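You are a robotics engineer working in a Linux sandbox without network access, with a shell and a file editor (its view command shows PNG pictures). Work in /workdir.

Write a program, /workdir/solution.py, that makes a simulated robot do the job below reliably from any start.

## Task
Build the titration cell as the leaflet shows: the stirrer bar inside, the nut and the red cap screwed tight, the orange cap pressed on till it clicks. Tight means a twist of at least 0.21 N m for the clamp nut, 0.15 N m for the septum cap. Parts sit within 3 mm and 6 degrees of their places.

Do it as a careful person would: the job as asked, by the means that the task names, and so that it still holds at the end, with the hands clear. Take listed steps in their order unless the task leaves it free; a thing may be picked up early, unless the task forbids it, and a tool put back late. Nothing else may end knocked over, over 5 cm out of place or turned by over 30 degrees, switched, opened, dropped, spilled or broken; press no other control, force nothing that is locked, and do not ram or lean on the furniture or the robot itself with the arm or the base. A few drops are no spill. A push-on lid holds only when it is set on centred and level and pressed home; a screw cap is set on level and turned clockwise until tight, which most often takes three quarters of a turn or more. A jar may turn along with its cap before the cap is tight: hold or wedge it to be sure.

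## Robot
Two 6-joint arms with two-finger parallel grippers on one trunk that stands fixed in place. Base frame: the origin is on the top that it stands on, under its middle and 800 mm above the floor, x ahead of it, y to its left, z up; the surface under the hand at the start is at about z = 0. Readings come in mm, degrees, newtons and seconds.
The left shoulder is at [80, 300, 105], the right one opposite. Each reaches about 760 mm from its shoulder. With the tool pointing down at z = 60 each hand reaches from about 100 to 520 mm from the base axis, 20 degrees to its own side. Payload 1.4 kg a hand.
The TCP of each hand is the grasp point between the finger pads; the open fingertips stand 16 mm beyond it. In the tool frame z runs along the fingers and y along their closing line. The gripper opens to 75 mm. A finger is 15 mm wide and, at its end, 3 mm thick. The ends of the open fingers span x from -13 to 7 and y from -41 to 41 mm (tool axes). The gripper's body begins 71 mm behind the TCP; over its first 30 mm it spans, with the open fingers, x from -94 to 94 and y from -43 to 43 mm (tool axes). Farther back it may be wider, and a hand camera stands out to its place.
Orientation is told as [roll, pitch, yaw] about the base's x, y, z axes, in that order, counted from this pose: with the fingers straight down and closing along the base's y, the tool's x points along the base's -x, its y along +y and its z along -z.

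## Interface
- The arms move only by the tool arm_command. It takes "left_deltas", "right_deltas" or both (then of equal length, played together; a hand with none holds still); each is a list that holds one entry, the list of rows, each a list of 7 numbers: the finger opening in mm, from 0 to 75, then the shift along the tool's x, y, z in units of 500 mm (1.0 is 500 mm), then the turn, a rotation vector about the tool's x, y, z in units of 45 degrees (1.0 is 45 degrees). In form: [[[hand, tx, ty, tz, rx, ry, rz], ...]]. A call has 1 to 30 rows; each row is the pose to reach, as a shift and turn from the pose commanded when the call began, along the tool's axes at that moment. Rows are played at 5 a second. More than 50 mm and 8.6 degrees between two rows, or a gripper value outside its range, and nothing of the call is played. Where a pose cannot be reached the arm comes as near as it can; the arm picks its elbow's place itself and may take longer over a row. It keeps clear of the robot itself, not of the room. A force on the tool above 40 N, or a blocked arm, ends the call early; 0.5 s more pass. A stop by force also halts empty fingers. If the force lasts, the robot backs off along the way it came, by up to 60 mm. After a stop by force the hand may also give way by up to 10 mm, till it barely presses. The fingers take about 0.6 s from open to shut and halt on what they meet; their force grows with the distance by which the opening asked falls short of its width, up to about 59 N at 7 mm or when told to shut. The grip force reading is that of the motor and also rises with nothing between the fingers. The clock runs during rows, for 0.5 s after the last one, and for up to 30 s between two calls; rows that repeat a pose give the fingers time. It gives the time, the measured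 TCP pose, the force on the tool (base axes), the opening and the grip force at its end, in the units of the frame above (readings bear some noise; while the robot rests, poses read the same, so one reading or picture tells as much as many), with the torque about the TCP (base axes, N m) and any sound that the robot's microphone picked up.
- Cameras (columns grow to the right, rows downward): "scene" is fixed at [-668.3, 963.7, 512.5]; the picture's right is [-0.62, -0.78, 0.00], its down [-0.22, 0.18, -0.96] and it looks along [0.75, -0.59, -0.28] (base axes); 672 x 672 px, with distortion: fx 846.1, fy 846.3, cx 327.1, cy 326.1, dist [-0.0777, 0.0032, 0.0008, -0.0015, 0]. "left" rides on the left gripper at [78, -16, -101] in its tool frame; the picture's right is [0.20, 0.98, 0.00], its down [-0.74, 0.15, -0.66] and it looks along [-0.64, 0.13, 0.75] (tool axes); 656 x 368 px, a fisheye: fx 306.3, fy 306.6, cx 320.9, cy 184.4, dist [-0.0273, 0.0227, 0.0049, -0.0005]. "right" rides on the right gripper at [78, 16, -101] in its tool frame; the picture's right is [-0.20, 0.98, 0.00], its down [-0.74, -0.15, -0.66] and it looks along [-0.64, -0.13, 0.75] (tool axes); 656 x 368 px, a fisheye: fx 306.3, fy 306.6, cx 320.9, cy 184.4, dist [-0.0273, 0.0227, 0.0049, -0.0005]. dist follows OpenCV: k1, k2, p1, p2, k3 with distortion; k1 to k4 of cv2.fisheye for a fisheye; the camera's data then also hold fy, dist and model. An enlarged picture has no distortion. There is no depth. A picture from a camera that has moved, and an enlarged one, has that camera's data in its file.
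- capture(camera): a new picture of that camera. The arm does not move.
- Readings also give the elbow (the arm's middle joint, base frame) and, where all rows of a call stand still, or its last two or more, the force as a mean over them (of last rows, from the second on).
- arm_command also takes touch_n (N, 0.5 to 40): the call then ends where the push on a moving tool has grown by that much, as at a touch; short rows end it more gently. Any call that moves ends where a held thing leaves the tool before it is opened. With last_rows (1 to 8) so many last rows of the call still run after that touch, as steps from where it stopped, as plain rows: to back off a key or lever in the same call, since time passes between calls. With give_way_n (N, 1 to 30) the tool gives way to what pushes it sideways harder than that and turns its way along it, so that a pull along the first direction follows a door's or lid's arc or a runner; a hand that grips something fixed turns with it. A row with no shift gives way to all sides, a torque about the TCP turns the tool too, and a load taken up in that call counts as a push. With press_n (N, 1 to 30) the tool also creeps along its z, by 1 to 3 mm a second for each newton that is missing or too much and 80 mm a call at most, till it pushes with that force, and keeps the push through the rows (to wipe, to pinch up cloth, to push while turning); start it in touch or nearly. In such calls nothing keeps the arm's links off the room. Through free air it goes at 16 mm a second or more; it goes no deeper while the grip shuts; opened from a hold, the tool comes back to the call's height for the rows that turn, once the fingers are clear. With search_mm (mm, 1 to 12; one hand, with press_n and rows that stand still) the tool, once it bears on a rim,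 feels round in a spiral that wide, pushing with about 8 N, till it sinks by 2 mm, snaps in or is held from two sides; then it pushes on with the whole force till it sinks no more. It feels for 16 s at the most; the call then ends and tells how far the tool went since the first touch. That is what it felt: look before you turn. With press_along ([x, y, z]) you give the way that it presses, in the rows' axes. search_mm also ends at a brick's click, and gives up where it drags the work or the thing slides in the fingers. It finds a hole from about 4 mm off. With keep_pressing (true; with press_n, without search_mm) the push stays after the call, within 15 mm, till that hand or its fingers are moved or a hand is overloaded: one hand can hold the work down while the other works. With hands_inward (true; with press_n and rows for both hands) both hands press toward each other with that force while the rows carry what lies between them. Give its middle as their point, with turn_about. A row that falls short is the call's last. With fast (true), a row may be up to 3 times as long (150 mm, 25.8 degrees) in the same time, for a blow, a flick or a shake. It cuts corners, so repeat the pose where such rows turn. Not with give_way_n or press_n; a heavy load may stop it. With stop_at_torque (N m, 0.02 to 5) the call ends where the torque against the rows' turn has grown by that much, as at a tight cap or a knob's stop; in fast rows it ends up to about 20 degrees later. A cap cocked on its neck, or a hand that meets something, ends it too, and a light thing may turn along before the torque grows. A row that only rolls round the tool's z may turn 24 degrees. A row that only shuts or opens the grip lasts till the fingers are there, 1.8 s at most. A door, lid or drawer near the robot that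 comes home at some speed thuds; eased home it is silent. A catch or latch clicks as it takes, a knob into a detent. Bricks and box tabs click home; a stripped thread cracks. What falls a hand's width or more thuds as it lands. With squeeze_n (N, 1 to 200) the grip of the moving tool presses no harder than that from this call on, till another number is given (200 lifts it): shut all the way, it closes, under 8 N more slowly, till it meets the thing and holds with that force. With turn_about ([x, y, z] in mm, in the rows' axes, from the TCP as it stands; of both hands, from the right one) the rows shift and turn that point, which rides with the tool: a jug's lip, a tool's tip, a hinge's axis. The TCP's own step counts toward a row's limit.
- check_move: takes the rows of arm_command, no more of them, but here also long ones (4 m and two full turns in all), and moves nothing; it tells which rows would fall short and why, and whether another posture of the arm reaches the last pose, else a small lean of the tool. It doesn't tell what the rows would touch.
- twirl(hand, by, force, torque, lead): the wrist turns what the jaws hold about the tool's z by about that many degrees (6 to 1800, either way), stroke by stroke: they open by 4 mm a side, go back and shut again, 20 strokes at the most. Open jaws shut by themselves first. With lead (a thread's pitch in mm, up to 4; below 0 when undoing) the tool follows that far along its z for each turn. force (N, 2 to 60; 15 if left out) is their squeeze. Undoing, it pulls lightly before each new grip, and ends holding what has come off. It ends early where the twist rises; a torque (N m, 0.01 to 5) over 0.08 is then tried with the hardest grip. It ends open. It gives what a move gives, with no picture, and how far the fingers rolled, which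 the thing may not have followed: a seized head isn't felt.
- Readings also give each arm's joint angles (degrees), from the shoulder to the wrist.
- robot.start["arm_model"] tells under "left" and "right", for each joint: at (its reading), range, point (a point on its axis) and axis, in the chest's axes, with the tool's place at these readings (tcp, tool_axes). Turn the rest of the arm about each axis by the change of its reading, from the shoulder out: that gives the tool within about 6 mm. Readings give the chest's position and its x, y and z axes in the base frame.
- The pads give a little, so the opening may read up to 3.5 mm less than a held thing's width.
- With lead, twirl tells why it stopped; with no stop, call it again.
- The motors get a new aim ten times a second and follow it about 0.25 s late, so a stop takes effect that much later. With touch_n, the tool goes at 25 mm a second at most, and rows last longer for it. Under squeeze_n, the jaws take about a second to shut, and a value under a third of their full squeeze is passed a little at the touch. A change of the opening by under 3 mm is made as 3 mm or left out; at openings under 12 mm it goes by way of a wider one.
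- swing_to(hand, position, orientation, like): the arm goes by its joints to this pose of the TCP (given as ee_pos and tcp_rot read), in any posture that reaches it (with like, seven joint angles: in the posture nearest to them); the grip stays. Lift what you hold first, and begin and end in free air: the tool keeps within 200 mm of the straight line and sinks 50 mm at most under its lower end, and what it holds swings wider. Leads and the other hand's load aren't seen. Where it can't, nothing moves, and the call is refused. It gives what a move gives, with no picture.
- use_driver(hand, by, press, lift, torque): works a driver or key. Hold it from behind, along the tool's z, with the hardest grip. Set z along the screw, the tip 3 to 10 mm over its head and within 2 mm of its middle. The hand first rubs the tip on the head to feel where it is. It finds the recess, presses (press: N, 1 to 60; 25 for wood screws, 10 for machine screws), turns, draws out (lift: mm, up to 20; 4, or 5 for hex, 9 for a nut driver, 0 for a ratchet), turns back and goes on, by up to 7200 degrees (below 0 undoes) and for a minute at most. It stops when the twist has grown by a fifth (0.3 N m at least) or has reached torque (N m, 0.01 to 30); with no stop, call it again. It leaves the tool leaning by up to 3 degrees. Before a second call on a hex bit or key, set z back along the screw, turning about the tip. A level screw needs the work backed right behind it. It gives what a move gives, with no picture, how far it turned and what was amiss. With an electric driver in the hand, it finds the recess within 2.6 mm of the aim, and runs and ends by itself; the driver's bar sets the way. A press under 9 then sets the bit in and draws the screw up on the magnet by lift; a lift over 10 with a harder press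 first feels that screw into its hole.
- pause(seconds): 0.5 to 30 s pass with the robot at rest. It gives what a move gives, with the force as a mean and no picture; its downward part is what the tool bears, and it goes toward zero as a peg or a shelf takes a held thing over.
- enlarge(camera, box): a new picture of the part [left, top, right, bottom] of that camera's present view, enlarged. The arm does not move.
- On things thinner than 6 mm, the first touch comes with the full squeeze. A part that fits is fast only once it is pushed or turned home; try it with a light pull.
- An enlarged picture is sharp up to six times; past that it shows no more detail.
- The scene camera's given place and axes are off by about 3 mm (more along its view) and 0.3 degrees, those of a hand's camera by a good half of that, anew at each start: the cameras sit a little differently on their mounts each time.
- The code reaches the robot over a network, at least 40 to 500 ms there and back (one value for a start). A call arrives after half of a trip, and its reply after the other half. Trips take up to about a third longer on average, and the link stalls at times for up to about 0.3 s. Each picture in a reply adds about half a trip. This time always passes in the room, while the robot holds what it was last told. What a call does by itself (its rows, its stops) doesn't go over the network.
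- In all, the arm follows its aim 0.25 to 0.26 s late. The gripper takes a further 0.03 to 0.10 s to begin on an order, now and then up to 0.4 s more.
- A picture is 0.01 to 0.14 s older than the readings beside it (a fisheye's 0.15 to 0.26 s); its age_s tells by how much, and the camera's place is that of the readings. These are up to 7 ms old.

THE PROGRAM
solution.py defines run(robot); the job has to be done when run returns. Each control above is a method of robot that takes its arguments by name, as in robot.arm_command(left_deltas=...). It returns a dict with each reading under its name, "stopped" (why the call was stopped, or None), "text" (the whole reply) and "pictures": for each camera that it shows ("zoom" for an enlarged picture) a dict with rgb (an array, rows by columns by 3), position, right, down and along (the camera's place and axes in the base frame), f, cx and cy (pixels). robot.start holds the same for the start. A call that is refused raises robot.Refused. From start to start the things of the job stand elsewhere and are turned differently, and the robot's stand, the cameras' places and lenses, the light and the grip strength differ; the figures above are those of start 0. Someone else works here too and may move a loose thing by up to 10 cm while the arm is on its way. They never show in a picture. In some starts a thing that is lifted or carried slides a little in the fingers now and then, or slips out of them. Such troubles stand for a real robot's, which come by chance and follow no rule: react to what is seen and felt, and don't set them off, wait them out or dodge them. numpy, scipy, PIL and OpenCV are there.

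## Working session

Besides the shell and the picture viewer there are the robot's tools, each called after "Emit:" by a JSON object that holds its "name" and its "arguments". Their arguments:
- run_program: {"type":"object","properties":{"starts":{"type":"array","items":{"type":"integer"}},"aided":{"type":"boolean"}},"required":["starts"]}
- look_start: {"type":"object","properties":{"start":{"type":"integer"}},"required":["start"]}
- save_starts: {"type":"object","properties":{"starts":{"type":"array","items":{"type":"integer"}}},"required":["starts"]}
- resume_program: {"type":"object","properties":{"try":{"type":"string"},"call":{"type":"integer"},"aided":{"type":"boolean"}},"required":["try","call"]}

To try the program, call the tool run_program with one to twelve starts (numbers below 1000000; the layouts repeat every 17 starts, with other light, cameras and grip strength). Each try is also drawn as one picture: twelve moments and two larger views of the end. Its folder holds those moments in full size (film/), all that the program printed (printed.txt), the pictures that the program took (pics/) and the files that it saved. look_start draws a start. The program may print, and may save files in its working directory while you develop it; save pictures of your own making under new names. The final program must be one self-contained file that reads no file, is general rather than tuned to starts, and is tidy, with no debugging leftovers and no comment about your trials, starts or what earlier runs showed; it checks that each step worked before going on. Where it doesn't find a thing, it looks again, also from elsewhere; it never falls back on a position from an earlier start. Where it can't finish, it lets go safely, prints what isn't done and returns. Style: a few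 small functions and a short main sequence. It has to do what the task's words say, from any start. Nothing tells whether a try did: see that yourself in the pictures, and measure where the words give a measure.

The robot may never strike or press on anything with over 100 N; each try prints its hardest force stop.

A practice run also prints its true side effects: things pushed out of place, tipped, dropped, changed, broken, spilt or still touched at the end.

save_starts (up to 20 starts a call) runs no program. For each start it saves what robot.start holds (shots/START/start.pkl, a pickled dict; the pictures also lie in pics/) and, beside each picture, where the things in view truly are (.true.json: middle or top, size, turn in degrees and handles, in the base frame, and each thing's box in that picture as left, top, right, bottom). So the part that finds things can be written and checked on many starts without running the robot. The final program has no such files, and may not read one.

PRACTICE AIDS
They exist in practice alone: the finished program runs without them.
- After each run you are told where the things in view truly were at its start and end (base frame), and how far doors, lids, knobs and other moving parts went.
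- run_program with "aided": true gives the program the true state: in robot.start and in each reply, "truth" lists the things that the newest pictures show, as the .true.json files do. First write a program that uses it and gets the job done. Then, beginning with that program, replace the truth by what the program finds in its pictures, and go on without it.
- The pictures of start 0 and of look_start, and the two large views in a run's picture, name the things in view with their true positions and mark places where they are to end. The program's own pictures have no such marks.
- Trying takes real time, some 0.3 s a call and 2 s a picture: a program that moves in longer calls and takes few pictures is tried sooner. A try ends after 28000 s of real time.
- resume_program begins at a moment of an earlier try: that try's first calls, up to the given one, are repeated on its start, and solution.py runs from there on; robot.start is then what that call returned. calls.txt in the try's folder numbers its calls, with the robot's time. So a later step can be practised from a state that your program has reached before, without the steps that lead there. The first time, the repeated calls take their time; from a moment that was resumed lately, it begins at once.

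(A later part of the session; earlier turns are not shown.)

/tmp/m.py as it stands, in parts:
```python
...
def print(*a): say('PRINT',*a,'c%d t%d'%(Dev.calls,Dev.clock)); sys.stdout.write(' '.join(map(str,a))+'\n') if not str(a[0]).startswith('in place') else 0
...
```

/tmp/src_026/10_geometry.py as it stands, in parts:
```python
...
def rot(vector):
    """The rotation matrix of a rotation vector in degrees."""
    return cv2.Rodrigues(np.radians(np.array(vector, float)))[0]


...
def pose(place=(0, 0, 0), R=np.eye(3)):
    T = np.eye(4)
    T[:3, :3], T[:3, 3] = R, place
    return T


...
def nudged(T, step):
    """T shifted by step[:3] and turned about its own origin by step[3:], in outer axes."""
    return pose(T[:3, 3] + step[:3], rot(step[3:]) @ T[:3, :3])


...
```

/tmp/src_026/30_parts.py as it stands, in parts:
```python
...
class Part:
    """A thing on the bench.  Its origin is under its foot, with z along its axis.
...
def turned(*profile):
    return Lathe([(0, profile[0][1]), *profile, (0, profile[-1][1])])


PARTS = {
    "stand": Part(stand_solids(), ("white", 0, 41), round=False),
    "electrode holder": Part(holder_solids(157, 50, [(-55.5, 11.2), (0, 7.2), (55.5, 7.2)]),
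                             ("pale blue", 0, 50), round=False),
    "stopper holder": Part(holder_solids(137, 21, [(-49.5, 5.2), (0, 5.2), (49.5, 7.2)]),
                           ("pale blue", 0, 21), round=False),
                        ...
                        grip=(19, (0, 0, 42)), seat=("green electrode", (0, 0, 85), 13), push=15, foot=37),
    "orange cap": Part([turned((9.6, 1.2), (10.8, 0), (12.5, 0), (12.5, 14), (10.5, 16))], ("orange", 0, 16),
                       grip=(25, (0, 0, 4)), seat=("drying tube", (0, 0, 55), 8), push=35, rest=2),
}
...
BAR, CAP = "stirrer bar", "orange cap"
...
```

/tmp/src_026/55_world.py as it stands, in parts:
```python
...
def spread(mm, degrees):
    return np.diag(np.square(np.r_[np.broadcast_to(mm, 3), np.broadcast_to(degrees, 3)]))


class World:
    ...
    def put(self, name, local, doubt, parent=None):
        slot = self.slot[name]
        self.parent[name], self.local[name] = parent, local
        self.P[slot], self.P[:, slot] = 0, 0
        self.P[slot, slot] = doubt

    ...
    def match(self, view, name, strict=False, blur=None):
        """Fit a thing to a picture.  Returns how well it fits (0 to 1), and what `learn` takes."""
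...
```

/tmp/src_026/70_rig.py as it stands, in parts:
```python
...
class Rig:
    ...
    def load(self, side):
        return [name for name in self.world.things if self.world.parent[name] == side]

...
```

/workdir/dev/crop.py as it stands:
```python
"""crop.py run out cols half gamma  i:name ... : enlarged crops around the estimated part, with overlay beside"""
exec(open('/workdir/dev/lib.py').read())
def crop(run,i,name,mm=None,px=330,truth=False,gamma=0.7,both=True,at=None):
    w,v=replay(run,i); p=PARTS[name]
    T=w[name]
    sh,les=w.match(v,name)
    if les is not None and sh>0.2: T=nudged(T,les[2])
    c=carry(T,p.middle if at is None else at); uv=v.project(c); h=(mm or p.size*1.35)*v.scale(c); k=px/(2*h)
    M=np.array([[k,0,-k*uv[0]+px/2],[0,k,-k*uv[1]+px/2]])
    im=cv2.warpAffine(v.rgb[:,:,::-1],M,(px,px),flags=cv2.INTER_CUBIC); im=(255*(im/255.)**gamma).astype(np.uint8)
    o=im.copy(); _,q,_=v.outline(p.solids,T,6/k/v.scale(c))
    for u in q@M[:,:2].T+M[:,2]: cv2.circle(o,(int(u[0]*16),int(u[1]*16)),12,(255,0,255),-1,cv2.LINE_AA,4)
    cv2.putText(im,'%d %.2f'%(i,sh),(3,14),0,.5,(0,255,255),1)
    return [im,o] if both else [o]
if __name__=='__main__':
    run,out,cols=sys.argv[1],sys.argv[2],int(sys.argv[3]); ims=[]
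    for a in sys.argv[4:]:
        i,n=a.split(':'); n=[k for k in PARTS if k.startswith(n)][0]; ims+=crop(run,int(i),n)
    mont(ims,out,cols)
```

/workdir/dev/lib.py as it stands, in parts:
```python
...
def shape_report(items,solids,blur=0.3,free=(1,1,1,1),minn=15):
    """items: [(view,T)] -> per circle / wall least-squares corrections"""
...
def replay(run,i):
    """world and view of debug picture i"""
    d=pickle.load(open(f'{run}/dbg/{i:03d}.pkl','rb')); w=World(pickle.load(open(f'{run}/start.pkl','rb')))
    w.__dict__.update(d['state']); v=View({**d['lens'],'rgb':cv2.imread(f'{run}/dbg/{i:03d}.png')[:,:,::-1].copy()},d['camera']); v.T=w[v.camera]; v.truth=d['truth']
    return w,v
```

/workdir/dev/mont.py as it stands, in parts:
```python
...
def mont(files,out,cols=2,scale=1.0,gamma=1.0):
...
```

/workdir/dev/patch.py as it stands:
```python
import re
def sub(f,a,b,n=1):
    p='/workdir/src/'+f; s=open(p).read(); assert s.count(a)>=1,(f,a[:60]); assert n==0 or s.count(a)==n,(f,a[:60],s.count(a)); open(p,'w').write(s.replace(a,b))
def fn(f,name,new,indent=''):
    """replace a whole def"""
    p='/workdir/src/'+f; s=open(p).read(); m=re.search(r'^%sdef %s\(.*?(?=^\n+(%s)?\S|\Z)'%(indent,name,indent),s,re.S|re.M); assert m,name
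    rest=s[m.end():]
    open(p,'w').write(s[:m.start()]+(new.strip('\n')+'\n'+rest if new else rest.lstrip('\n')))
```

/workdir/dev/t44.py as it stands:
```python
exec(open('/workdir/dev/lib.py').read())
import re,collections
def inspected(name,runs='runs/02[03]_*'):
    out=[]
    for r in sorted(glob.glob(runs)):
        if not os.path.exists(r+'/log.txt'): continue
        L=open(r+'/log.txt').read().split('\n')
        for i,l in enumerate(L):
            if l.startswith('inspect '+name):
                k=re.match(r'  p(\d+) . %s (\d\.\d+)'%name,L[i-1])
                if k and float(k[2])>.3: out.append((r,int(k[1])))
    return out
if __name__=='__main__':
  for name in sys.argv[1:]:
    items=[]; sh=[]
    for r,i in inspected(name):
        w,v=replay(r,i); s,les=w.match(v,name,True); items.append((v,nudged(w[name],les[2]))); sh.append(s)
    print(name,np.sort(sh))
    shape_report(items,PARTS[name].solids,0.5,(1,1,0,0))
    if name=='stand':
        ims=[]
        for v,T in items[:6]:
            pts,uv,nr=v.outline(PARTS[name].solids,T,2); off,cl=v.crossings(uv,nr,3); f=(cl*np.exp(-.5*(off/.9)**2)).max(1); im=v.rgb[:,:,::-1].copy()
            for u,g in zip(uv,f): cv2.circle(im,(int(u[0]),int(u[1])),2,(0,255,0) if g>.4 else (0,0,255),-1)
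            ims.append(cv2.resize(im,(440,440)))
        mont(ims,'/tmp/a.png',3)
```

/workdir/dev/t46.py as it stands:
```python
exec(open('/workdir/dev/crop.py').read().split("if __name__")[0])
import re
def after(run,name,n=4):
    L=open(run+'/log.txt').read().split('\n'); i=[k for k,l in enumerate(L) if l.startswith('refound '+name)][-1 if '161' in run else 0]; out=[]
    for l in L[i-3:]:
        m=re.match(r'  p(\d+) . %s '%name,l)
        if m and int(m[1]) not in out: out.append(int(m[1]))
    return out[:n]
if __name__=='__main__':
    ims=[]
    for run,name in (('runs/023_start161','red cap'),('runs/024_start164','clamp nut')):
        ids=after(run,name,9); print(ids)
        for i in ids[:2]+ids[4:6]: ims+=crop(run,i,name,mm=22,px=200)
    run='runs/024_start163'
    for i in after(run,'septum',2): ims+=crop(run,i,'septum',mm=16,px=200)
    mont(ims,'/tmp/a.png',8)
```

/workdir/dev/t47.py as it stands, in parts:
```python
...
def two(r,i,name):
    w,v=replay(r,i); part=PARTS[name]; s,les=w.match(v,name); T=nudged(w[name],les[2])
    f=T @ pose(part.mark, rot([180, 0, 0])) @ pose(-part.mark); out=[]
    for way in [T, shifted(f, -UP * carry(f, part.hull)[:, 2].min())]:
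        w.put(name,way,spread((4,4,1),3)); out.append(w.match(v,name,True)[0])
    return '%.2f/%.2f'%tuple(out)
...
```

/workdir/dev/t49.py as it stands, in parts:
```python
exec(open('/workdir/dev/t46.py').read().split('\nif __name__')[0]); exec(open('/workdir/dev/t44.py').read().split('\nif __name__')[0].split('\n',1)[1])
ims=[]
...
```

```bash
cd /workdir && awk '/^== orange/,0' runs/027_start198/log.txt | grep -vE '^  p[0-9]|^   \?|inspect|^   F' | cut -c1-175 | head -48; grep -B14 'blue electrode cannot be seen' runs/027_start198/log.txt | cut -c1-150
```

```text
== orange cap c1576
plan left lean 34 stop None air 12
held [ 6.  -0.  18.9] [-0.6  0.  -0.8] 23.7
DEVDROP orange cap [ 339.2 -182.6   33.6] [0.  0.4 0.9]
PRINT the orange cap slipped out of the fingers c1611 t3034
  i383 orange cap FOUND [ 334. -231.    8.] 0.60 0.80 1.00 up 1 true off 5
refound orange cap [ 338.7 -230.8    0. ] [ 0. -0.  1.] {'name': 'drying tube cap', 'centre': [343.0, -227.0, 8.0], 'size': [25.0, 25.0, 16.0], 'yaw': -96.0, 'tilt': 180, 'foo
== orange cap c1649
plan right lean 46 stop None air 12
held [10.2 -0.  18.6] [-0.7  0.  -0.7] 23.0
hands ['left', 'right']
  align c1701 off seat [-0.4 -0.3 10. ] tilt 0.1 lag [0.3 0.2 0.8 0.1 0.  0. ] F [0.6, -0.3, 1.1] [-0.01, 0.02, 0.02] q4 58 g 23.0
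  lower c1703 off seat [ 1.4  2.  10.8] tilt 1.2 lag [-1.1 -1.6 -2.8 -1.   0.7  0.1] F [-0.5, -0.5, -1.3] [0.06, -0.03, 0.0] q4 57 g 23.0
  seen c1705 off seat [ 0.4  0.8 10.9] tilt 2.0 lag [-1.1 -1.6 -2.8 -1.   0.7  0.1] F [-0.5, -0.5, -1.3] [0.06, -0.03, 0.0] q4 57 g 23.0
  pressed 5 c1707 off seat [-0.1 -0.4 10.5] tilt 1.6 lag [-0.8 -0.4 -2.3 -0.8  0.2  0. ] F [0.0, 0.5, 0.8] [-0.01, 0.01, -0.04] q4 58 g 23.0
  lower c1709 off seat [ 1.8  2.3 10.9] tilt 2.3 lag [-2.5 -2.8 -2.8 -1.5  0.5  0.1] F [-0.5, 0.0, -1.9] [0.04, -0.03, 0.02] q4 56 g 23.0
  push_home False c1711 off seat [ 1.7  2.5 10.9] tilt 2.4 lag [-2.5 -2.8 -2.8 -1.5  0.5  0.1] F [-0.5, 0.0, -1.9] [0.04, -0.03, 0.02] q4 56 g 23.0
  align c1735 off seat [ 0.2  0.  10.9] tilt 0.2 lag [0. 0. 0. 0. 0. 0.] F [-0.7, 1.8, 2.1] [0.03, 0.06, 0.01] q4 62 g 23.0
  lower c1737 off seat [ 2.   2.1 10.9] tilt 1.5 lag [-1.4 -1.5 -2.6 -1.4  0.8 -0.1] F [-0.8, -0.3, -0.5] [0.01, -0.02, 0.02] q4 61 g 23.0
  seen c1739 off seat [0.7 1.7 9.8] tilt 3.6 lag [-1.4 -1.5 -2.6 -1.4  0.8 -0.1] F [-0.8, -0.3, -0.5] [0.01, -0.02, 0.02] q4 61 g 23.0
  pressed 5 c1741 off seat [0.6 1.3 9.6] tilt 3.4 lag [-1.5 -1.1 -2.3 -1.3  0.4 -0.4] F [0.1, 0.6, 1.5] [0.03, -0.03, 0.02] q4 61 g 23.0
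  lower c1743 off seat [1.3 4.1 9.6] tilt 4.2 lag [-1.8 -3.6 -2.8 -1.9  0.8 -0.5] F [0.1, -1.4, 0.6] [0.04, -0.01, -0.04] q4 60 g 23.0
  seen c1745 off seat [ 0.6  1.8 12.3] tilt 3.7 lag [-1.8 -3.6 -2.8 -1.9  0.8 -0.5] F [0.1, -1.4, 0.6] [0.04, -0.01, -0.04] q4 60 g 23.0
  pressed 10 c1747 off seat [ 0.1  1.1 12.1] tilt 3.3 lag [-1.4 -3.  -2.6 -1.5  0.6 -0.5] F [0.5, -0.5, -0.3] [0.03, -0.03, 0.01] q4 60 g 23.0
  lower c1749 off seat [ 0.9  1.3 12.2] tilt 3.6 lag [-2.1 -3.1 -3.  -1.7  0.8 -0.4] F [0.5, -0.2, -0.2] [0.05, 0.01, 0.0] q4 60 g 23.0
  push_home False c1751 off seat [3.7 5.8 9. ] tilt 2.3 lag [-2.1 -3.1 -3.  -1.7  0.8 -0.4] F [0.5, -0.2, -0.2] [0.05, 0.01, 0.0] q4 60 g 23.0
  align c1773 off seat [ 0.2 -0.  10.8] tilt 0.1 lag [0. 0. 0. 0. 0. 0.] F [0.5, 0.7, 0.9] [-0.01, -0.01, 0.01] q4 58 g 23.0
  lower c1775 off seat [ 1.1  3.  11. ] tilt 1.4 lag [-0.5 -2.5 -3.  -1.1  0.6 -0.2] F [-0.4, -1.2, 1.2] [0.02, 0.0, -0.02] q4 56 g 23.0
  seen c1777 off seat [ 0.8  2.  10.8] tilt 2.0 lag [-0.5 -2.5 -3.  -1.1  0.6 -0.2] F [-0.4, -1.2, 1.2] [0.02, 0.0, -0.02] q4 56 g 23.0
  pressed 5 c1779 off seat [ 0.1  1.6 10.5] tilt 1.7 lag [ 0.2 -2.3 -2.7 -0.7  0.7 -0.3] F [0.8, -1.6, -0.6] [0.03, -0.02, 0.02] q4 57 g 23.0
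  lower c1781 off seat [ 1.4  2.8 10.6] tilt 1.8 lag [-1.1 -3.5 -2.7 -0.7  0.7 -0.2] F [-1.5, -0.3, -0.8] [0.0, 0.0, -0.03] q4 57 g 23.0
  push_home False c1783 off seat [ 1.2  3.1 10.6] tilt 1.8 lag [-1.1 -3.5 -2.7 -0.7  0.7 -0.2] F [-1.5, -0.3, -0.8] [0.0, 0.0, -0.03] q4 57 g 23.0
  align c1810 off seat [-0.1 -0.3 10.5] tilt 0.3 lag [ 0.   0.3  0.4 -0.1 -0.1 -0.1] F [-0.4, 0.6, 0.0] [0.02, -0.01, 0.0] q4 62 g 23.0
  lower c1812 off seat [ 1.5  2.9 11. ] tilt 1.8 lag [-1.2 -2.3 -3.1 -1.6  0.7 -0.1] F [-0.7, -0.1, 1.2] [0.01, 0.0, 0.01] q4 60 g 23.0
  seen c1814 off seat [ 0.3  1.9 10.3] tilt 4.9 lag [-1.2 -2.3 -3.1 -1.6  0.7 -0.1] F [-0.7, -0.1, 1.2] [0.01, 0.0, 0.01] q4 60 g 23.0
  pressed 5 c1816 off seat [-0.9  1.5  9.8] tilt 4.3 lag [ 0.  -2.2 -2.6 -1.2  0.5  0.2] F [0.4, -0.8, 2.1] [-0.03, 0.04, -0.01] q4 60 g 23.0
  lower c1818 off seat [0.6 2.2 9.9] tilt 4.7 lag [-1.4 -2.7 -2.8 -1.5  0.7  0.3] F [-1.1, -0.8, 0.0] [0.02, -0.06, 0.0] q4 60 g 23.0
  seen c1820 off seat [0.8 2.5 9.7] tilt 5.2 lag [-1.4 -2.7 -2.8 -1.5  0.7  0.3] F [-1.1, -0.8, 0.0] [0.02, -0.06, 0.0] q4 60 g 23.0
  pressed 10 c1822 off seat [-0.4  2.9  9.8] tilt 5.1 lag [-0.2 -3.1 -2.9 -1.4  0.6  0. ] F [1.3, -1.2, 0.1] [0.01, 0.03, 0.01] q4 60 g 23.0
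  lower c1824 off seat [0.9 4.  9.9] tilt 5.0 lag [-1.4 -4.3 -2.9 -1.3  0.6  0.1] F [-0.5, -0.9, 0.7] [0.03, 0.01, 0.0] q4 60 g 23.0
  push_home False c1826 off seat [ 1.3  3.7 10. ] tilt 4.8 lag [-1.4 -4.3 -2.9 -1.3  0.6  0.1] F [-0.5, -0.9, 0.7] [0.03, 0.01, 0.0] q4 60 g 23.0
PRINT the orange cap does not go in c1827 t3398
  lower c1844 off seat [ 153.2 -136.3 -213. ] tilt 4.3 lag [ 0.3 -0.4 -3.2 -0.2  0.5 -0. ] F [-1.1, -0.8, 3.0] [0.01, 0.06, 0.03] q4 13 g 23.0
let go orange cap None c1846
  i442 orange cap FOUND [ 334. -231.    8.] 0.62 0.84 1.00 up 1 true off 4
refound orange cap [ 334.5 -230.5   -0. ] [ 0. -0.  1.] {'name': 'drying tube cap', 'centre': [339.0, -228.0, 8.0], 'size': [25.0, 25.0, 16.0], 'yaw': -99.0, 'tilt': 180, 'foo
== orange cap c1878
plan right lean 46 stop None air 12
  p305 r lid 0.65 [ 0.1 -0.4  0.5 -0.  -0.  -0.1] chi 1 est-true [-2.9 -0.5 -0. ] 0
  p305 r clamp nut 0.67 [ 0.2  0.6 -0.5  0.   0.   0. ] chi 0 est-true [-2.1 -1.4 -1.2] 0
  p305 r red cap 0.65 [ 0.  -0.3  0.3  0.3  0.2  0. ] chi 1 est-true [-2.5  0.3  1.7] 0
  p305 r yellow stopper 0.54 [ 0.1  0.6 -0.6  0.   0.  -0. ] chi 0 est-true [-3.2 -1.2  0.4] 0
  p305 r yellow stopper 0.55 [ 0.2  0.6 -0.8 -0.1 -0.  -0. ] chi 0 est-true [-3.2 -1.2  0.4] 0
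  p305 r blue electrode 0.74 [ 1.8 -1.7  0.9 -0.9 -0.3 -0.9] chi 7 est-true [-2.5  2.  -1.5] 1
  p306 l blue electrode 0.83 [-0.1  0.2 -0.5  0.3  0.2  0. ] chi 1 est-true [-1.2  1.3 -0.7] 1
  seen c1316 off seat [-0.1 -1.5 75.5] tilt 1.3 lag [ 1.  -0.4 -3.2  0.5  0.4  0.3] F [-0.3, 0.3, 1.1] [-0.09, 0.01, 0.0] q4 -8 g 15.7
   ! 1317 ['stopped in row 17 (left hand): the arm was blocked; the commanded pose is now the measured one']
  pressed 15 c1318 off seat [-0.3  1.2 75. ] tilt 1.0 lag [ 1.2 -2.6 -2.8  0.2  0.4  0. ] F [0.4, 0.3, 1.0] [-0.11, 0.01, -0.02] q4 -8 g 15.7
  lower c1320 off seat [-0.3  1.8 75. ] tilt 0.9 lag [ 1.3 -3.  -3.2  0.   0.4 -0.1] F [0.8, 0.1, 0.0] [-0.11, 0.01, 0.0] q4 -8 g 15.7
  p307 l blue electrode 0.80 [ 1.1 -3.4  0.3 -1.6 -0.5 -0. ] chi 3 est-true [-2.4  2.4 -1.4] 3
  push_home False c1321 off seat [ 0.6 -0.9 75.2] tilt 2.6 lag [ 1.3 -3.  -3.2  0.   0.4 -0.1] F [0.8, 0.1, 0.0] [-0.11, 0.01, 0.0] q4 -8 g 15.7
  p308 l blue electrode 0.83 [ 1.4 -3.5 -0.1 -1.6 -0.7  0. ] chi 1 est-true [-1.2  3.3 -0. ] 2
PRINT the blue electrode cannot be seen over its seat c1327 t2529
```

```bash
cd /workdir && awk '/^== green/,/^== drying/' runs/026_start184/log.txt | grep -vE '^  p[0-9]|^   \?' | cut -c1-175 | head -22; awk '/^== blue/,/^== green/' runs/027_start198/log.txt | grep -vE '^  p[0-9]|^   \?|inspect' | cut -c1-170 | head -44; grep -A16 'i383 orange' runs/027_start198/log.txt | cut -c1-100
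```

```text
== green electrode c970
plan right lean 70 stop None air 12
held [86.4  0.5 42.4] [-0.9 -0.  -0.4] 24.7
hands ['left', 'right']
  align c1027 off seat [ 0.2 -0.1 75.8] tilt 0.1 lag [-0.1  0.2 -1.2 -0.1  0.   0. ] F [-0.7, -0.6, -1.9] [0.03, -0.03, -0.01] q4 11 g 24.7
  lower c1029 off seat [ 0.6  0.4 73.4] tilt 0.2 lag [-0.4 -0.1 -3.2 -0.2  0.1  0. ] F [-0.2, -0.1, -1.1] [-0.03, -0.01, -0.02] q4 10 g 24.7
  seen c1031 off seat [ 0.5  0.3 73.3] tilt 0.0 lag [-0.4 -0.1 -3.2 -0.2  0.1  0. ] F [-0.2, -0.1, -1.1] [-0.03, -0.01, -0.02] q4 10 g 24.7
  pressed 5 c1033 off seat [ 0.  -0.3 71.4] tilt 0.2 lag [-0.1  0.1 -1.4  0.  -0.1 -0. ] F [0.3, 0.9, 0.4] [0.0, 0.03, -0.01] q4 11 g 24.7
  lower c1035 off seat [ 0.6  0.8 71.2] tilt 0.1 lag [-0.4 -0.7 -3.3 -0.2  0.1 -0.1] F [0.7, 0.7, -0.9] [0.01, 0.0, 0.03] q4 10 g 24.7
  seen c1037 off seat [ 1.1  1.  71.3] tilt 0.3 lag [-0.4 -0.7 -3.3 -0.2  0.1 -0.1] F [0.7, 0.7, -0.9] [0.01, 0.0, 0.03] q4 10 g 24.7
  pressed 10 c1039 off seat [-5.7 -5.6 38.6] tilt 3.8 lag [ 2.   1.3 28.6  2.6 -3.  -0.3] F [2.7, 2.3, -4.6] [-0.13, 0.13, -0.02] q4 11 g 24.5
  lower c1042 off seat [-1.7 -0.7 35.1] tilt 0.2 lag [ 1.7  0.4 -3.1  0.1 -0.5 -0.3] F [0.8, 0.6, -0.4] [-0.08, 0.11, 0.02] q4 3 g 24.5
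  seen c1046 off seat [ 0.6  0.8 35.1] tilt 1.6 lag [ 1.7  0.5 -3.1  0.1 -0.5 -0.3] F [-0.4, -0.2, 1.3] [-0.06, 0.08, 0.01] q4 3 g 24.5
   ! 1047 ['stopped in row 17 (right hand): the arm was blocked; the commanded pose is now the measured one']
  pressed 15 c1048 off seat [-2.1 -1.5 11.7] tilt 0.8 lag [ 2.2 -0.3 19.7  2.  -2.  -0.4] F [2.1, 2.2, -1.8] [0.02, -0.03, -0.01] q4 3 g 24.5
  lower c1052 off seat [3.  2.  0.1] tilt 2.5 lag [ 0.4 -0.5 -3.1 -0.2  0.3 -0.3] F [0.1, 0.6, 0.6] [0.04, 0.06, -0.01] q4 -6 g 24.5
  push_home True c1053 off seat [2.4 1.8 0.7] tilt 2.0 lag [ 0.4 -0.5 -3.1 -0.2  0.3 -0.3] F [0.1, 0.6, 0.6] [0.04, 0.06, -0.01] q4 -6 g 24.5
let go green electrode lid c1055
truth {'name': 'green generator electrode', 'centre': [447.0, 98.0, 121.0], 'size': [26.0, 26.0, 98.0], 'yaw': 21.0, 'tilt': 0, 'foot_top_z': [72.0, 170.0]} [0.2 0.2 0.1]
PRINT in place: green electrode c1056 t1901
== drying tube c1056
== blue electrode c1125
plan right lean 34 stop None air 12
held [56.2 -0.  93.4] [-0.6  0.  -0.8] 15.7
DEVDROP blue electrode [ 445.5 -343.5   97. ] [-0.4  0.1  0.9]
PRINT the blue electrode slipped out of the fingers c1156 t2185
  i276 blue electrode no [ 448. -231.   99.] 0.48 0.49 1.00 up -0 true off 7
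  i278 blue electrode FOUND [ 418. -285.   99.] 0.52 0.50 0.52 up -0 true off 7
refound blue electrode [ 599.2 -246.     6.5] [-1.   0.2  0. ] {'name': 'blue indicator electrode', 'centre': [545.0, -227.0, 8.0], 'size': [17.0, 17.0, 118.0], 'yaw': 72
== blue electrode c1202
plan right lean 85 stop (array([ 88. , 100. ,   8.5]), array([1., 0., 0.])) air 12
  lower c1242 off seat [-108.3  169.6  -50.3] tilt 88.8 lag [-0.1 -0.7 -3.1 -0.5  0.3 -0.1] F [-0.4, -1.5, -0.2] [0.01, 0.01, 0.03] q4 62 g 15.4
let go blue electrode None c1244
plan left lean 80 stop None air 12
held [98.2  0.2 30.7] [-1.  -0.  -0.2] 15.7
hands ['right', 'left']
  align c1297 off seat [ 0.1  0.6 77.7] tilt 0.2 lag [-0.4 -0.2  1.3 -0.1 -0.1 -0. ] F [-1.0, 2.4, -1.2] [0.02, 0.03, 0.01] q4 -7 g 15.7
  lower c1300 off seat [ 1.7 -3.5 75.7] tilt 1.4 lag [-1.   1.1 -3.2  1.4  0.5 -0. ] F [0.3, -0.3, 0.2] [-0.05, -0.02, 0.02] q4 -10 g 15.7
  seen c1302 off seat [ 0.4 -3.  75.6] tilt 1.3 lag [-1.   1.1 -3.2  1.4  0.5 -0. ] F [0.3, -0.3, 0.2] [-0.05, -0.02, 0.02] q4 -10 g 15.7
  pressed 5 c1304 off seat [-0.2 -1.7 75.4] tilt 0.7 lag [-0.8  0.7 -3.1  0.9  0.2 -0.1] F [-0.8, 0.2, -0.9] [-0.01, 0.01, -0.02] q4 -9 g 15.7
  lower c1306 off seat [ 0.4 -2.7 75.5] tilt 1.1 lag [-1.2  1.  -3.2  1.3  0.3 -0. ] F [-0.4, -0.1, -0.8] [-0.1, -0.03, -0.01] q4 -10 g 15.7
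  seen c1308 off seat [ 0.2 -3.2 75.5] tilt 1.4 lag [-1.2  1.  -3.2  1.3  0.3 -0. ] F [-0.4, -0.1, -0.8] [-0.1, -0.03, -0.01] q4 -10 g 15.7
   ! 1309 ['stopped in row 15 (left hand): the arm was blocked; the commanded pose is now the measured one']
  pressed 10 c1310 off seat [-1.3 -0.1 75. ] tilt 0.6 lag [ 0.5 -0.7 -2.9  0.4  0.3  0.3] F [-0.2, -0.3, 0.7] [-0.1, 0.03, 0.02] q4 -8 g 15.7
  lower c1312 off seat [-1.7 -0.5 74.9] tilt 0.7 lag [ 1.  -0.4 -3.2  0.5  0.4  0.3] F [0.0, 0.0, 0.4] [-0.09, -0.04, -0.01] q4 -9 g 15.7
  seen c1316 off seat [-0.1 -1.5 75.5] tilt 1.3 lag [ 1.  -0.4 -3.2  0.5  0.4  0.3] F [-0.3, 0.3, 1.1] [-0.09, 0.01, 0.0] q4 -8 g 15.7
   ! 1317 ['stopped in row 17 (left hand): the arm was blocked; the commanded pose is now the measured one']
  pressed 15 c1318 off seat [-0.3  1.2 75. ] tilt 1.0 lag [ 1.2 -2.6 -2.8  0.2  0.4  0. ] F [0.4, 0.3, 1.0] [-0.11, 0.01, -0.02] q4 -8 g 15.7
  lower c1320 off seat [-0.3  1.8 75. ] tilt 0.9 lag [ 1.3 -3.  -3.2  0.   0.4 -0.1] F [0.8, 0.1, 0.0] [-0.11, 0.01, 0.0] q4 -8 g 15.7
  push_home False c1321 off seat [ 0.6 -0.9 75.2] tilt 2.6 lag [ 1.3 -3.  -3.2  0.   0.4 -0.1] F [0.8, 0.1, 0.0] [-0.11, 0.01, 0.0] q4 -8 g 15.7
PRINT the blue electrode cannot be seen over its seat c1327 t2529
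  lower c1342 off seat [-106.4  163.5  -45.1] tilt 88.3 lag [-1.3  2.2 -2.6  0.5  0.5 -0.1] F [-0.4, 1.4, 0.0] [-0.06, -0.02, -0.07] q4 62 g 15.7
let go blue electrode None c1344
  i314 blue electrode FOUND [122. 191.  99.] 0.67 0.15 1.00 up -0 true off 4
refound blue electrode [89.6 94.5  7.4] [1. 0. 0.] {'name': 'blue indicator electrode', 'centre': [152.0, 93.0, 8.0], 'size': [17.0, 17.0, 118.0], 'yaw': -91.0, 'tilt': 8
== blue electrode c1379
plan left lean 80 stop None air 12
held [97.9 -0.2 30.9] [-1.   0.  -0.2] 15.7
hands ['right', 'left']
  align c1425 off seat [ 0.2 -0.6 80.1] tilt 0.1 lag [-0.1  0.2 -0.3  0.1 -0.1  0.2] F [-0.5, 1.0, -0.6] [0.01, 0.0, 0.03] q4 -7 g 15.7
  lower c1428 off seat [ 0.2 -3.8 75. ] tilt 1.0 lag [ 0.5  2.1 -2.8  0.8  0.3  0.4] F [-0.5, 1.4, -0.8] [-0.02, -0.04, -0.01] q4 -10 g 15.7
  seen c1430 off seat [ 0.6 -0.7 75.3] tilt 0.6 lag [ 0.5  2.1 -2.8  0.8  0.3  0.4] F [-0.5, 1.4, -0.8] [-0.02, -0.04, -0.01] q4 -10 g 15.7
  pressed 5 c1432 off seat [-1.3  9.5 55.5] tilt 4.5 lag [-0.7 -1.6 16.5 -2.8 -1.7 -0.7] F [0.8, 2.1, -0.8] [0.18, -0.04, -0.04] q4 -7 g 15.7
  lower c1437 off seat [0.9 1.8 0.7] tilt 0.9 lag [-0.3  0.6 -3.   0.4 -0.1  0.2] F [-1.8, 1.5, 0.7] [0.02, 0.06, 0.03] q4 -28 g 15.7
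  seen c1439 off seat [0.  0.5 0.3] tilt 0.7 lag [-0.3  0.6 -3.   0.4 -0.1  0.2] F [-1.8, 1.5, 0.7] [0.02, 0.06, 0.03] q4 -28 g 15.7
  i383 orange cap FOUND [ 334. -231.    8.] 0.60 0.80 1.00 up 1 true off 5
  p384 r orange cap 0.65 [-0.5  0.5 -0.2  0.4  0.3  0. ] chi 1 est-true [-4.3 -3.8  0. ] 180
inspect orange cap True c1637
refound orange cap [ 338.7 -230.8    0. ] [ 0. -0.  1.] {'name': 'drying tube cap', 'centre': [343.0
  p385 r orange cap 0.61 [-0.3  0.4 -0.2 -0.3 -0.   0. ] chi 0 est-true [-4.3 -3.8  0. ] 180
  p385 r orange cap 0.73 [-1.6  0.5 -0.1 -0.2 -0.1 -0. ] chi 0 est-true [-4.3 -3.8  0. ] 180
  p386 r orange cap 0.63 [-0.1  0.9 -0.8  0.8  0.4  0. ] chi 0 est-true [-4.3 -3.8  0. ] 180
  p386 r orange cap 0.66 [-1.1 -0.3 -0.4  0.8  0.1 -0. ] chi 0 est-true [-4.3 -3.8  0. ] 180
  p387 r orange cap 0.69 [-1.3  1.   0.1  0.7  0.5  0. ] chi 0 est-true [-4.3 -3.8  0. ] 180
  p387 r orange cap 0.63 [-1.5 -0.5 -0.4  0.4  0.6 -0. ] chi 0 est-true [-4.3 -3.8  0. ] 180
  p388 r orange cap 0.63 [-0.3  0.5 -0.6 -0.3  0.1  0. ] chi 0 est-true [-4.3 -3.8  0. ] 180
inspect orange cap True c1649
== orange cap c1649
plan right lean 46 stop None air 12
  p389 r orange cap 0.55 [-1.2 -0.5 -0.1  0.2  2.2 -0. ] chi 8 est-true [-4.8 -3.3 -0.1] 180
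  p389 r orange cap 0.60 [-1.4 -0.5 -0.2  0.2  2.8 -0. ] chi 1 est-true [-4.8 -3.3 -0.1] 180
  p390 r orange cap 0.45 [-0.1 -0.5  0.2 -0.2  0.6  0. ] chi 2 est-true [-5.3 -3.5 -0.1] 180
```

```bash
cd /workdir && python3 - <<'E'
import pickle,glob
last=None
for f in sorted(glob.glob('/workdir/runs/025_start181/dbg/*.pkl')):
    d=pickle.load(open(f,'rb')); t=d['truth'].get('septum')
    if t and d['call']<660 and (d['call']>330 or last is None): print(f[-7:-4],d['call'],d['camera'],t['centre'],t['tilt'],d['state']['read']['right'][:3,3].round())
    if t: last=1
E
awk '/^== septum/,/refound/' runs/025_start181/log.txt | head -8 | cut -c1-140; cat > dev/t55.py <<'E'
exec(open('/workdir/dev/t46.py').read().split('\nif __name__')[0])
r='runs/027_start198'; ims=[]; items=[]; part=PARTS[CAP]
for i in (385,386,387,389):
    ims+=crop(r,i,CAP,mm=17,px=300)[:1]
    w,v=replay(r,i); T=w[CAP]@pose(part.mark,rot([180,0,0]))@pose(-part.mark); w.put(CAP,T,spread((4,4,.3),1)); s,les=w.match(v,CAP); items.append((v,nudged(T,les[2])))
mont(ims,'/tmp/a.png',4)
for prof in (((9.6,1.2),(10.8,0)),((9.2,1.2),(10.4,0)),((10,1.0),(11.2,0))):
    shape_report(items,[turned(*prof,(12.5,0),(12.5,8),(12.5,14),(10.5,16))],0.25,(1,1,0,0))
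E
python3 dev/t55.py
```

```text
001 9 left camera [299.0, -494.0, 8.0] 0 [ 229. -495.  251.]
123 331 right camera [299.0, -494.0, 8.0] 0 [152. -92. 157.]
124 334 left camera [299.0, -494.0, 8.0] 0 [152. -92. 157.]
125 335 right camera [299.0, -494.0, 8.0] 0 [152. -92. 157.]
126 338 left camera [299.0, -494.0, 8.0] 0 [152. -92. 157.]
127 339 right camera [299.0, -494.0, 8.0] 0 [152. -92. 157.]
128 342 left camera [299.0, -494.0, 8.0] 0 [149. -91. 191.]
129 343 right camera [299.0, -494.0, 8.0] 0 [149. -91. 191.]
130 353 right camera [299.0, -494.0, 8.0] 0 [278.  87.  68.]
131 359 right camera [299.0, -494.0, 8.0] 0 [280.  85.  41.]
132 362 right camera [299.0, -494.0, 8.0] 0 [278.  84.  28.]
133 366 right camera [299.0, -494.0, 8.0] 0 [277.  82.  54.]
134 377 left camera [299.0, -494.0, 8.0] 0 [248. -77. 172.]
135 378 right camera [299.0, -494.0, 8.0] 0 [248. -77. 172.]
136 381 left camera [299.0, -494.0, 8.0] 0 [248. -77. 164.]
137 382 right camera [299.0, -494.0, 8.0] 0 [248. -77. 164.]
138 383 left camera [299.0, -494.0, 8.0] 0 [248. -77. 164.]
139 384 right camera [299.0, -494.0, 8.0] 0 [248. -77. 164.]
140 389 left camera [299.0, -494.0, 8.0] 0 [248. -77. 159.]
141 390 right camera [299.0, -494.0, 8.0] 0 [248. -77. 159.]
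142 398 right camera [299.0, -494.0, 8.0] 0 [252. -81. 156.]
143 406 right camera [299.0, -494.0, 8.0] 0 [250. -81. 158.]
144 415 right camera [299.0, -494.0, 8.0] 0 [248. -82. 156.]
145 421 right camera [299.0, -494.0, 8.0] 0 [251. -81. 157.]
146 431 right camera [299.0, -494.0, 8.0] 0 [251. -79. 156.]
147 438 right camera [299.0, -494.0, 8.0] 0 [248. -80. 155.]
148 447 right camera [299.0, -494.0, 8.0] 0 [250. -79. 156.]
149 456 right camera [299.0, -494.0, 8.0] 0 [252. -79. 154.]
150 464 right camera [299.0, -494.0, 8.0] 0 [250. -80. 154.]
151 469 right camera [299.0, -494.0, 8.0] 0 [250. -79. 155.]
152 479 right camera [299.0, -494.0, 8.0] 0 [252. -79. 154.]
153 489 right camera [299.0, -494.0, 8.0] 0 [249. -80. 150.]
154 499 right camera [299.0, -494.0, 8.0] 0 [251. -78. 150.]
155 508 right camera [299.0, -494.0, 8.0] 0 [250. -80. 154.]
156 517 right camera [299.0, -494.0, 8.0] 0 [249. -77. 152.]
157 523 right camera [299.0, -494.0, 8.0] 0 [251. -77. 151.]
158 530 right camera [299.0, -494.0, 8.0] 0 [249. -80. 150.]
159 536 right camera [299.0, -494.0, 8.0] 0 [248. -74. 152.]
160 552 right camera [299.0, -494.0, 8.0] 0 [250. -83. 150.]
161 559 right camera [299.0, -494.0, 8.0] 0 [250. -76. 152.]
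162 577 right camera [299.0, -494.0, 8.0] 0 [245. -81. 187.]
163 583 right camera [252.0, -440.0, 8.0] 90 [ 296. -498.   69.]
164 593 right camera [252.0, -440.0, 8.0] 90 [ -63. -178.  164.]
165 597 right camera [252.0, -440.0, 8.0] 90 [ 338. -418.  175.]
166 600 right camera [252.0, -440.0, 8.0] 90 [ -34. -496.  146.]
167 604 right camera [252.0, -440.0, 8.0] 90 [ 336. -119.  147.]
168 607 right camera [252.0, -440.0, 8.0] 90 [ 238. -446.  175.]
169 608 right camera [252.0, -440.0, 8.0] 90 [ 238. -446.  175.]
170 611 right camera [252.0, -440.0, 8.0] 90 [ 131. -465.  154.]
171 614 right camera [252.0, -440.0, 8.0] 90 [ 169. -422.  173.]
172 617 right camera [252.0, -440.0, 8.0] 90 [ 209. -349.  160.]
173 620 right camera [252.0, -440.0, 8.0] 90 [ 125. -461.  153.]
174 623 right camera [252.0, -440.0, 8.0] 90 [ 182. -406.  173.]
175 628 right camera [252.0, -440.0, 8.0] 90 [ 242. -440.   63.]
176 632 right camera [252.0, -440.0, 8.0] 90 [ 243. -440.   36.]
177 635 right camera [252.0, -440.0, 8.0] 90 [ 243. -439.   22.]
178 638 right camera [251.0, -439.0, 43.0] 89 [ 243. -438.   56.]
== septum c577
plan right lean 16 stop None air 12
  p163 r septum 0.12 [ 0.2 -0.8 -0.9  0.1  0.1  0. ] chi 0 est-true [ 37.8 -56.2  -0.4] 90
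  p163 r septum 0.17 [10.5 -1.   2.4  0.4 -0.8  0. ] chi 8 est-true [ 37.8 -56.2  -0.4] 90
PRINT the septum is not where it was c583 t1236
  p164 r stand 0.61 [1.6 4.3 0.4 0.6 0.2 0. ] chi 7 est-true [-3.   0.2 -0.4] 0
inspect stand True c593
  p165 r electrode holder 0.72 [ 0.   0.1 -2.4  0.1 -0.1  0.2] chi 4 est-true [-6.4 -3.1 -0.1] 0
0 c   9.6   1.2 n  146 found 0.94 dr,dz,dx,dy [ 0.04 -0.09  0.    0.  ]
0 c  10.5  16.0 n  221 found 0.47 dr,dz,dx,dy [ 0.03 -0.08  0.    0.  ]
0 c  10.8   0.0 n  192 found 0.94 dr,dz,dx,dy [ 0.09 -0.07  0.    0.  ]
0 c  12.5   0.0 n  342 found 0.77 dr,dz,dx,dy [-0.07  0.09  0.    0.  ]
0 c  12.5   8.0 n  239 found 0.49 dr,dz,dx,dy [0.04 0.21 0.   0.  ]
0 c  12.5  14.0 n  343 found 0.97 dr,dz,dx,dy [ 0.02 -0.    0.    0.  ]
0 w  12.5   4.0 n   88 found 0.95 dr,dz,dx,dy [0.01 0.   0.   0.  ]
0 w  12.5  11.0 n   64 found 0.86 dr,dz,dx,dy [-0.03 -0.    0.    0.  ]
0 c   9.2   1.2 n  138 found 0.42 dr,dz,dx,dy [ 0.25 -0.08  0.    0.  ]
0 c  10.4   0.0 n  186 found 0.43 dr,dz,dx,dy [ 0.3  -0.09  0.    0.  ]
0 c  10.5  16.0 n  221 found 0.47 dr,dz,dx,dy [ 0.03 -0.08  0.    0.  ]
0 c  12.5   0.0 n  342 found 0.77 dr,dz,dx,dy [-0.07  0.09  0.    0.  ]
0 c  12.5   8.0 n  239 found 0.49 dr,dz,dx,dy [0.04 0.21 0.   0.  ]
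0 c  12.5  14.0 n  343 found 0.97 dr,dz,dx,dy [ 0.02 -0.    0.    0.  ]
0 w  12.5   4.0 n   88 found 0.95 dr,dz,dx,dy [0.01 0.   0.   0.  ]
0 w  12.5  11.0 n   64 found 0.86 dr,dz,dx,dy [-0.03 -0.    0.    0.  ]
0 c  10.0   1.0 n  157 found 0.53 dr,dz,dx,dy [-0.24  0.23  0.    0.  ]
0 c  10.5  16.0 n  221 found 0.47 dr,dz,dx,dy [ 0.03 -0.08  0.    0.  ]
0 c  11.2   0.0 n  200 found 0.62 dr,dz,dx,dy [-0.29 -0.06  0.    0.  ]
0 c  12.5   0.0 n  342 found 0.77 dr,dz,dx,dy [-0.07  0.09  0.    0.  ]
0 c  12.5   8.0 n  239 found 0.49 dr,dz,dx,dy [0.04 0.21 0.   0.  ]
0 c  12.5  14.0 n  343 found 0.97 dr,dz,dx,dy [ 0.02 -0.    0.    0.  ]
0 w  12.5   4.0 n   88 found 0.95 dr,dz,dx,dy [0.01 0.   0.   0.  ]
0 w  12.5  11.0 n   64 found 0.86 dr,dz,dx,dy [-0.03 -0.    0.    0.  ]
```

View /tmp/a.png

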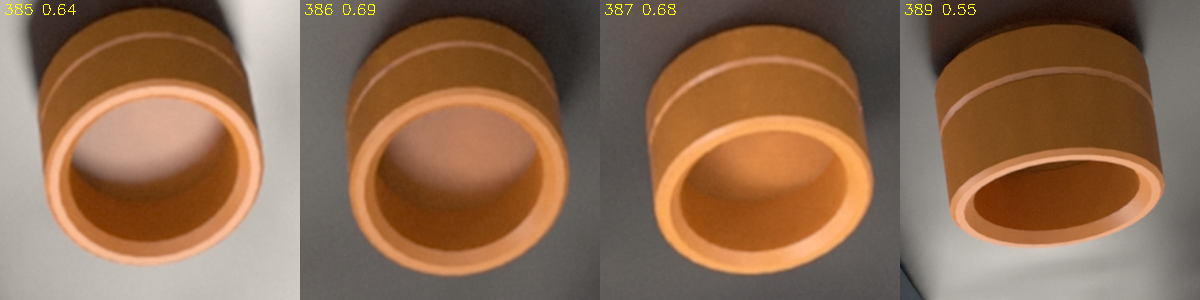

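```bash
cd /workdir && cat > dev/t55.py <<'E'
exec(open('/workdir/dev/t46.py').read().split('\nif __name__')[0]); exec(open('/workdir/dev/t44.py').read().split('\nif __name__')[0].split('\n',1)[1])
r='runs/027_start198'; items=[]; part=PARTS[CAP]
for i in (385,386,387,389):
    w,v=replay(r,i); T=w[CAP]@pose(part.mark,rot([180,0,0]))@pose(-part.mark); w.put(CAP,T,spread((4,4,.3),1)); s,les=w.match(v,CAP); items.append((v,nudged(T,les[2])))
up=[]
for r,i in inspected(CAP,'runs/026*'):
    w,v=replay(r,i); s,les=w.match(v,CAP,True); up.append((v,nudged(w[CAP],les[2])))
for it in (items,up):
  for z in (7.5,8,8.5,9,9.5):
    import io,contextlib
    f=io.StringIO()
    with contextlib.redirect_stdout(f): shape_report(it,[turned((9.6,1.15),(10.85,0),(12,0),(12.5,.5),(12.5,z),(12.5,14),(10.5,16))],0.2,(1,1,0,0))
    L=f.getvalue().split('\n'); print(*[l for l in L if ' c ' in l and (z==7.5 or '12.5 %5.1f'%z in l)],sep='\n')
E
python3 dev/t55.py
```

```text
0 c   9.6   1.1 n  148 found 0.93 dr,dz,dx,dy [ 0.04 -0.04  0.    0.  ]
0 c  10.5  16.0 n  221 found 0.40 dr,dz,dx,dy [ 0.02 -0.07  0.    0.  ]
0 c  10.8   0.0 n  194 found 0.95 dr,dz,dx,dy [ 0.05 -0.07  0.    0.  ]
0 c  12.0   0.0 n  242 found 0.82 dr,dz,dx,dy [-0.02 -0.07  0.    0.  ]
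0 c  12.5   0.5 n  312 found 0.80 dr,dz,dx,dy [ 0.03 -0.06  0.    0.  ]
0 c  12.5   7.5 n  239 found 0.33 dr,dz,dx,dy [0.07 0.05 0.   0.  ]
0 c  12.5  14.0 n  343 found 0.95 dr,dz,dx,dy [ 0.02 -0.    0.    0.  ]
0 c  12.5   8.0 n  239 found 0.45 dr,dz,dx,dy [0.04 0.13 0.   0.  ]
0 c  12.5   8.5 n  239 found 0.51 dr,dz,dx,dy [-0.01  0.01  0.    0.  ]
0 c  12.5   9.0 n  239 found 0.43 dr,dz,dx,dy [ 0.06 -0.11  0.    0.  ]
0 c  12.5   9.5 n  239 found 0.56 dr,dz,dx,dy [ 0.01 -0.12  0.    0.  ]
0 c  10.5  16.0 n  556 found 0.85 dr,dz,dx,dy [0.   0.01 0.   0.  ]
0 c  12.0   0.0 n  104 found 0.49 dr,dz,dx,dy [ 0.26 -0.04  0.    0.  ]
0 c  12.5   0.5 n  355 found 0.74 dr,dz,dx,dy [ 0.1  -0.15  0.    0.  ]
0 c  12.5   7.5 n  356 found 0.38 dr,dz,dx,dy [0.1  0.65 0.   0.  ]
0 c  12.5  14.0 n  645 found 0.93 dr,dz,dx,dy [ 0.02 -0.08  0.    0.  ]
0 c  12.5   8.0 n  356 found 0.75 dr,dz,dx,dy [0.11 0.37 0.   0.  ]
0 c  12.5   8.5 n  356 found 0.67 dr,dz,dx,dy [ 0.11 -0.1   0.    0.  ]
0 c  12.5   9.0 n  356 found 0.59 dr,dz,dx,dy [0.03 0.41 0.   0.  ]
0 c  12.5   9.5 n  356 found 0.84 dr,dz,dx,dy [ 0.04 -0.06  0.    0.  ]
```

```bash
cd /workdir && python3 - <<'E'
exec(open('/workdir/dev/patch.py').read())
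sub('30_parts.py','''    "orange cap": Part([turned((9.6, 1.2), (10.8, 0), (12.5, 0), (12.5, 14), (10.5, 16))], ("orange", 0, 16),
''','''    "orange cap": Part([turned((9.6, 1.1), (10.9, 0), (12, 0), (12.5, 0.45), (12.5, 9.45), (12.5, 14), (10.5, 16))],
                       ("orange", 0, 16),
''')
E
cat >> dev/t47.py <<'E'
print('upside-down orange (wrong/right)',*[two('runs/027_start198',i,CAP) for i in (384,385,386,387,388)])
for name in ('clamp nut','red cap'):
    ids=after('runs/027_start198',name,5); print('198',name,replay('runs/027_start198',ids[0])[1].truth.get(name,{}).get('tilt'),*[two('runs/027_start198',i,name) for i in ids])
E
python3 dev/t47.py | grep -E 'orange|198'; grep -E 'refound|^plan' runs/027_start198/log.txt | sed -n 3,12p | cut -c1-200
```

```text
orange cap 0.86/0.41 0.87/0.42 0.90/0.43 0.81/0.45 0.90/0.42 0.90/0.43
upside-down orange (wrong/right) 0.53/0.75 0.49/0.87 0.76/0.52 0.77/0.50 0.53/0.83
198 clamp nut 90 0.49/0.44 0.36/0.31 0.60/0.48 0.39/0.53 0.52/0.40
198 red cap 90 0.70/0.38 0.75/0.43 0.53/0.69 0.38/0.63 0.74/0.50
plan right lean 16 stop None air 12
refound clamp nut [299.2  88.2  13.4] [ 0.6  0.8 -0. ] {'name': 'clamp nut', 'centre': [304.0, 94.0, 14.0], 'size': [28.0, 28.0, 17.0], 'yaw': -37.0, 'tilt': 90, 'foot_top_z': [-5.0, 33.0]} c434
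plan left lean 60 stop None air 12
plan right lean 16 stop None air 12
plan right lean 22 stop None air 12
refound red cap [ 409.1 -127.5   12.3] [0.7 0.7 0. ] {'name': 'septum cap', 'centre': [422.0, -119.0, 13.0], 'size': [25.0, 25.0, 21.0], 'yaw': -42.0, 'tilt': 90, 'foot_top_z': [-5.0, 30.0]} c857
plan left lean 80 stop None air 12
plan left lean 28 stop None air 12
plan right lean 34 stop None air 12
refound blue electrode [ 599.2 -246.     6.5] [-1.   0.2  0. ] {'name': 'blue indicator electrode', 'centre': [545.0, -227.0, 8.0], 'size': [17.0, 17.0, 118.0], 'yaw': 72.0, 'tilt': 88, 'foot_top_z': 
```

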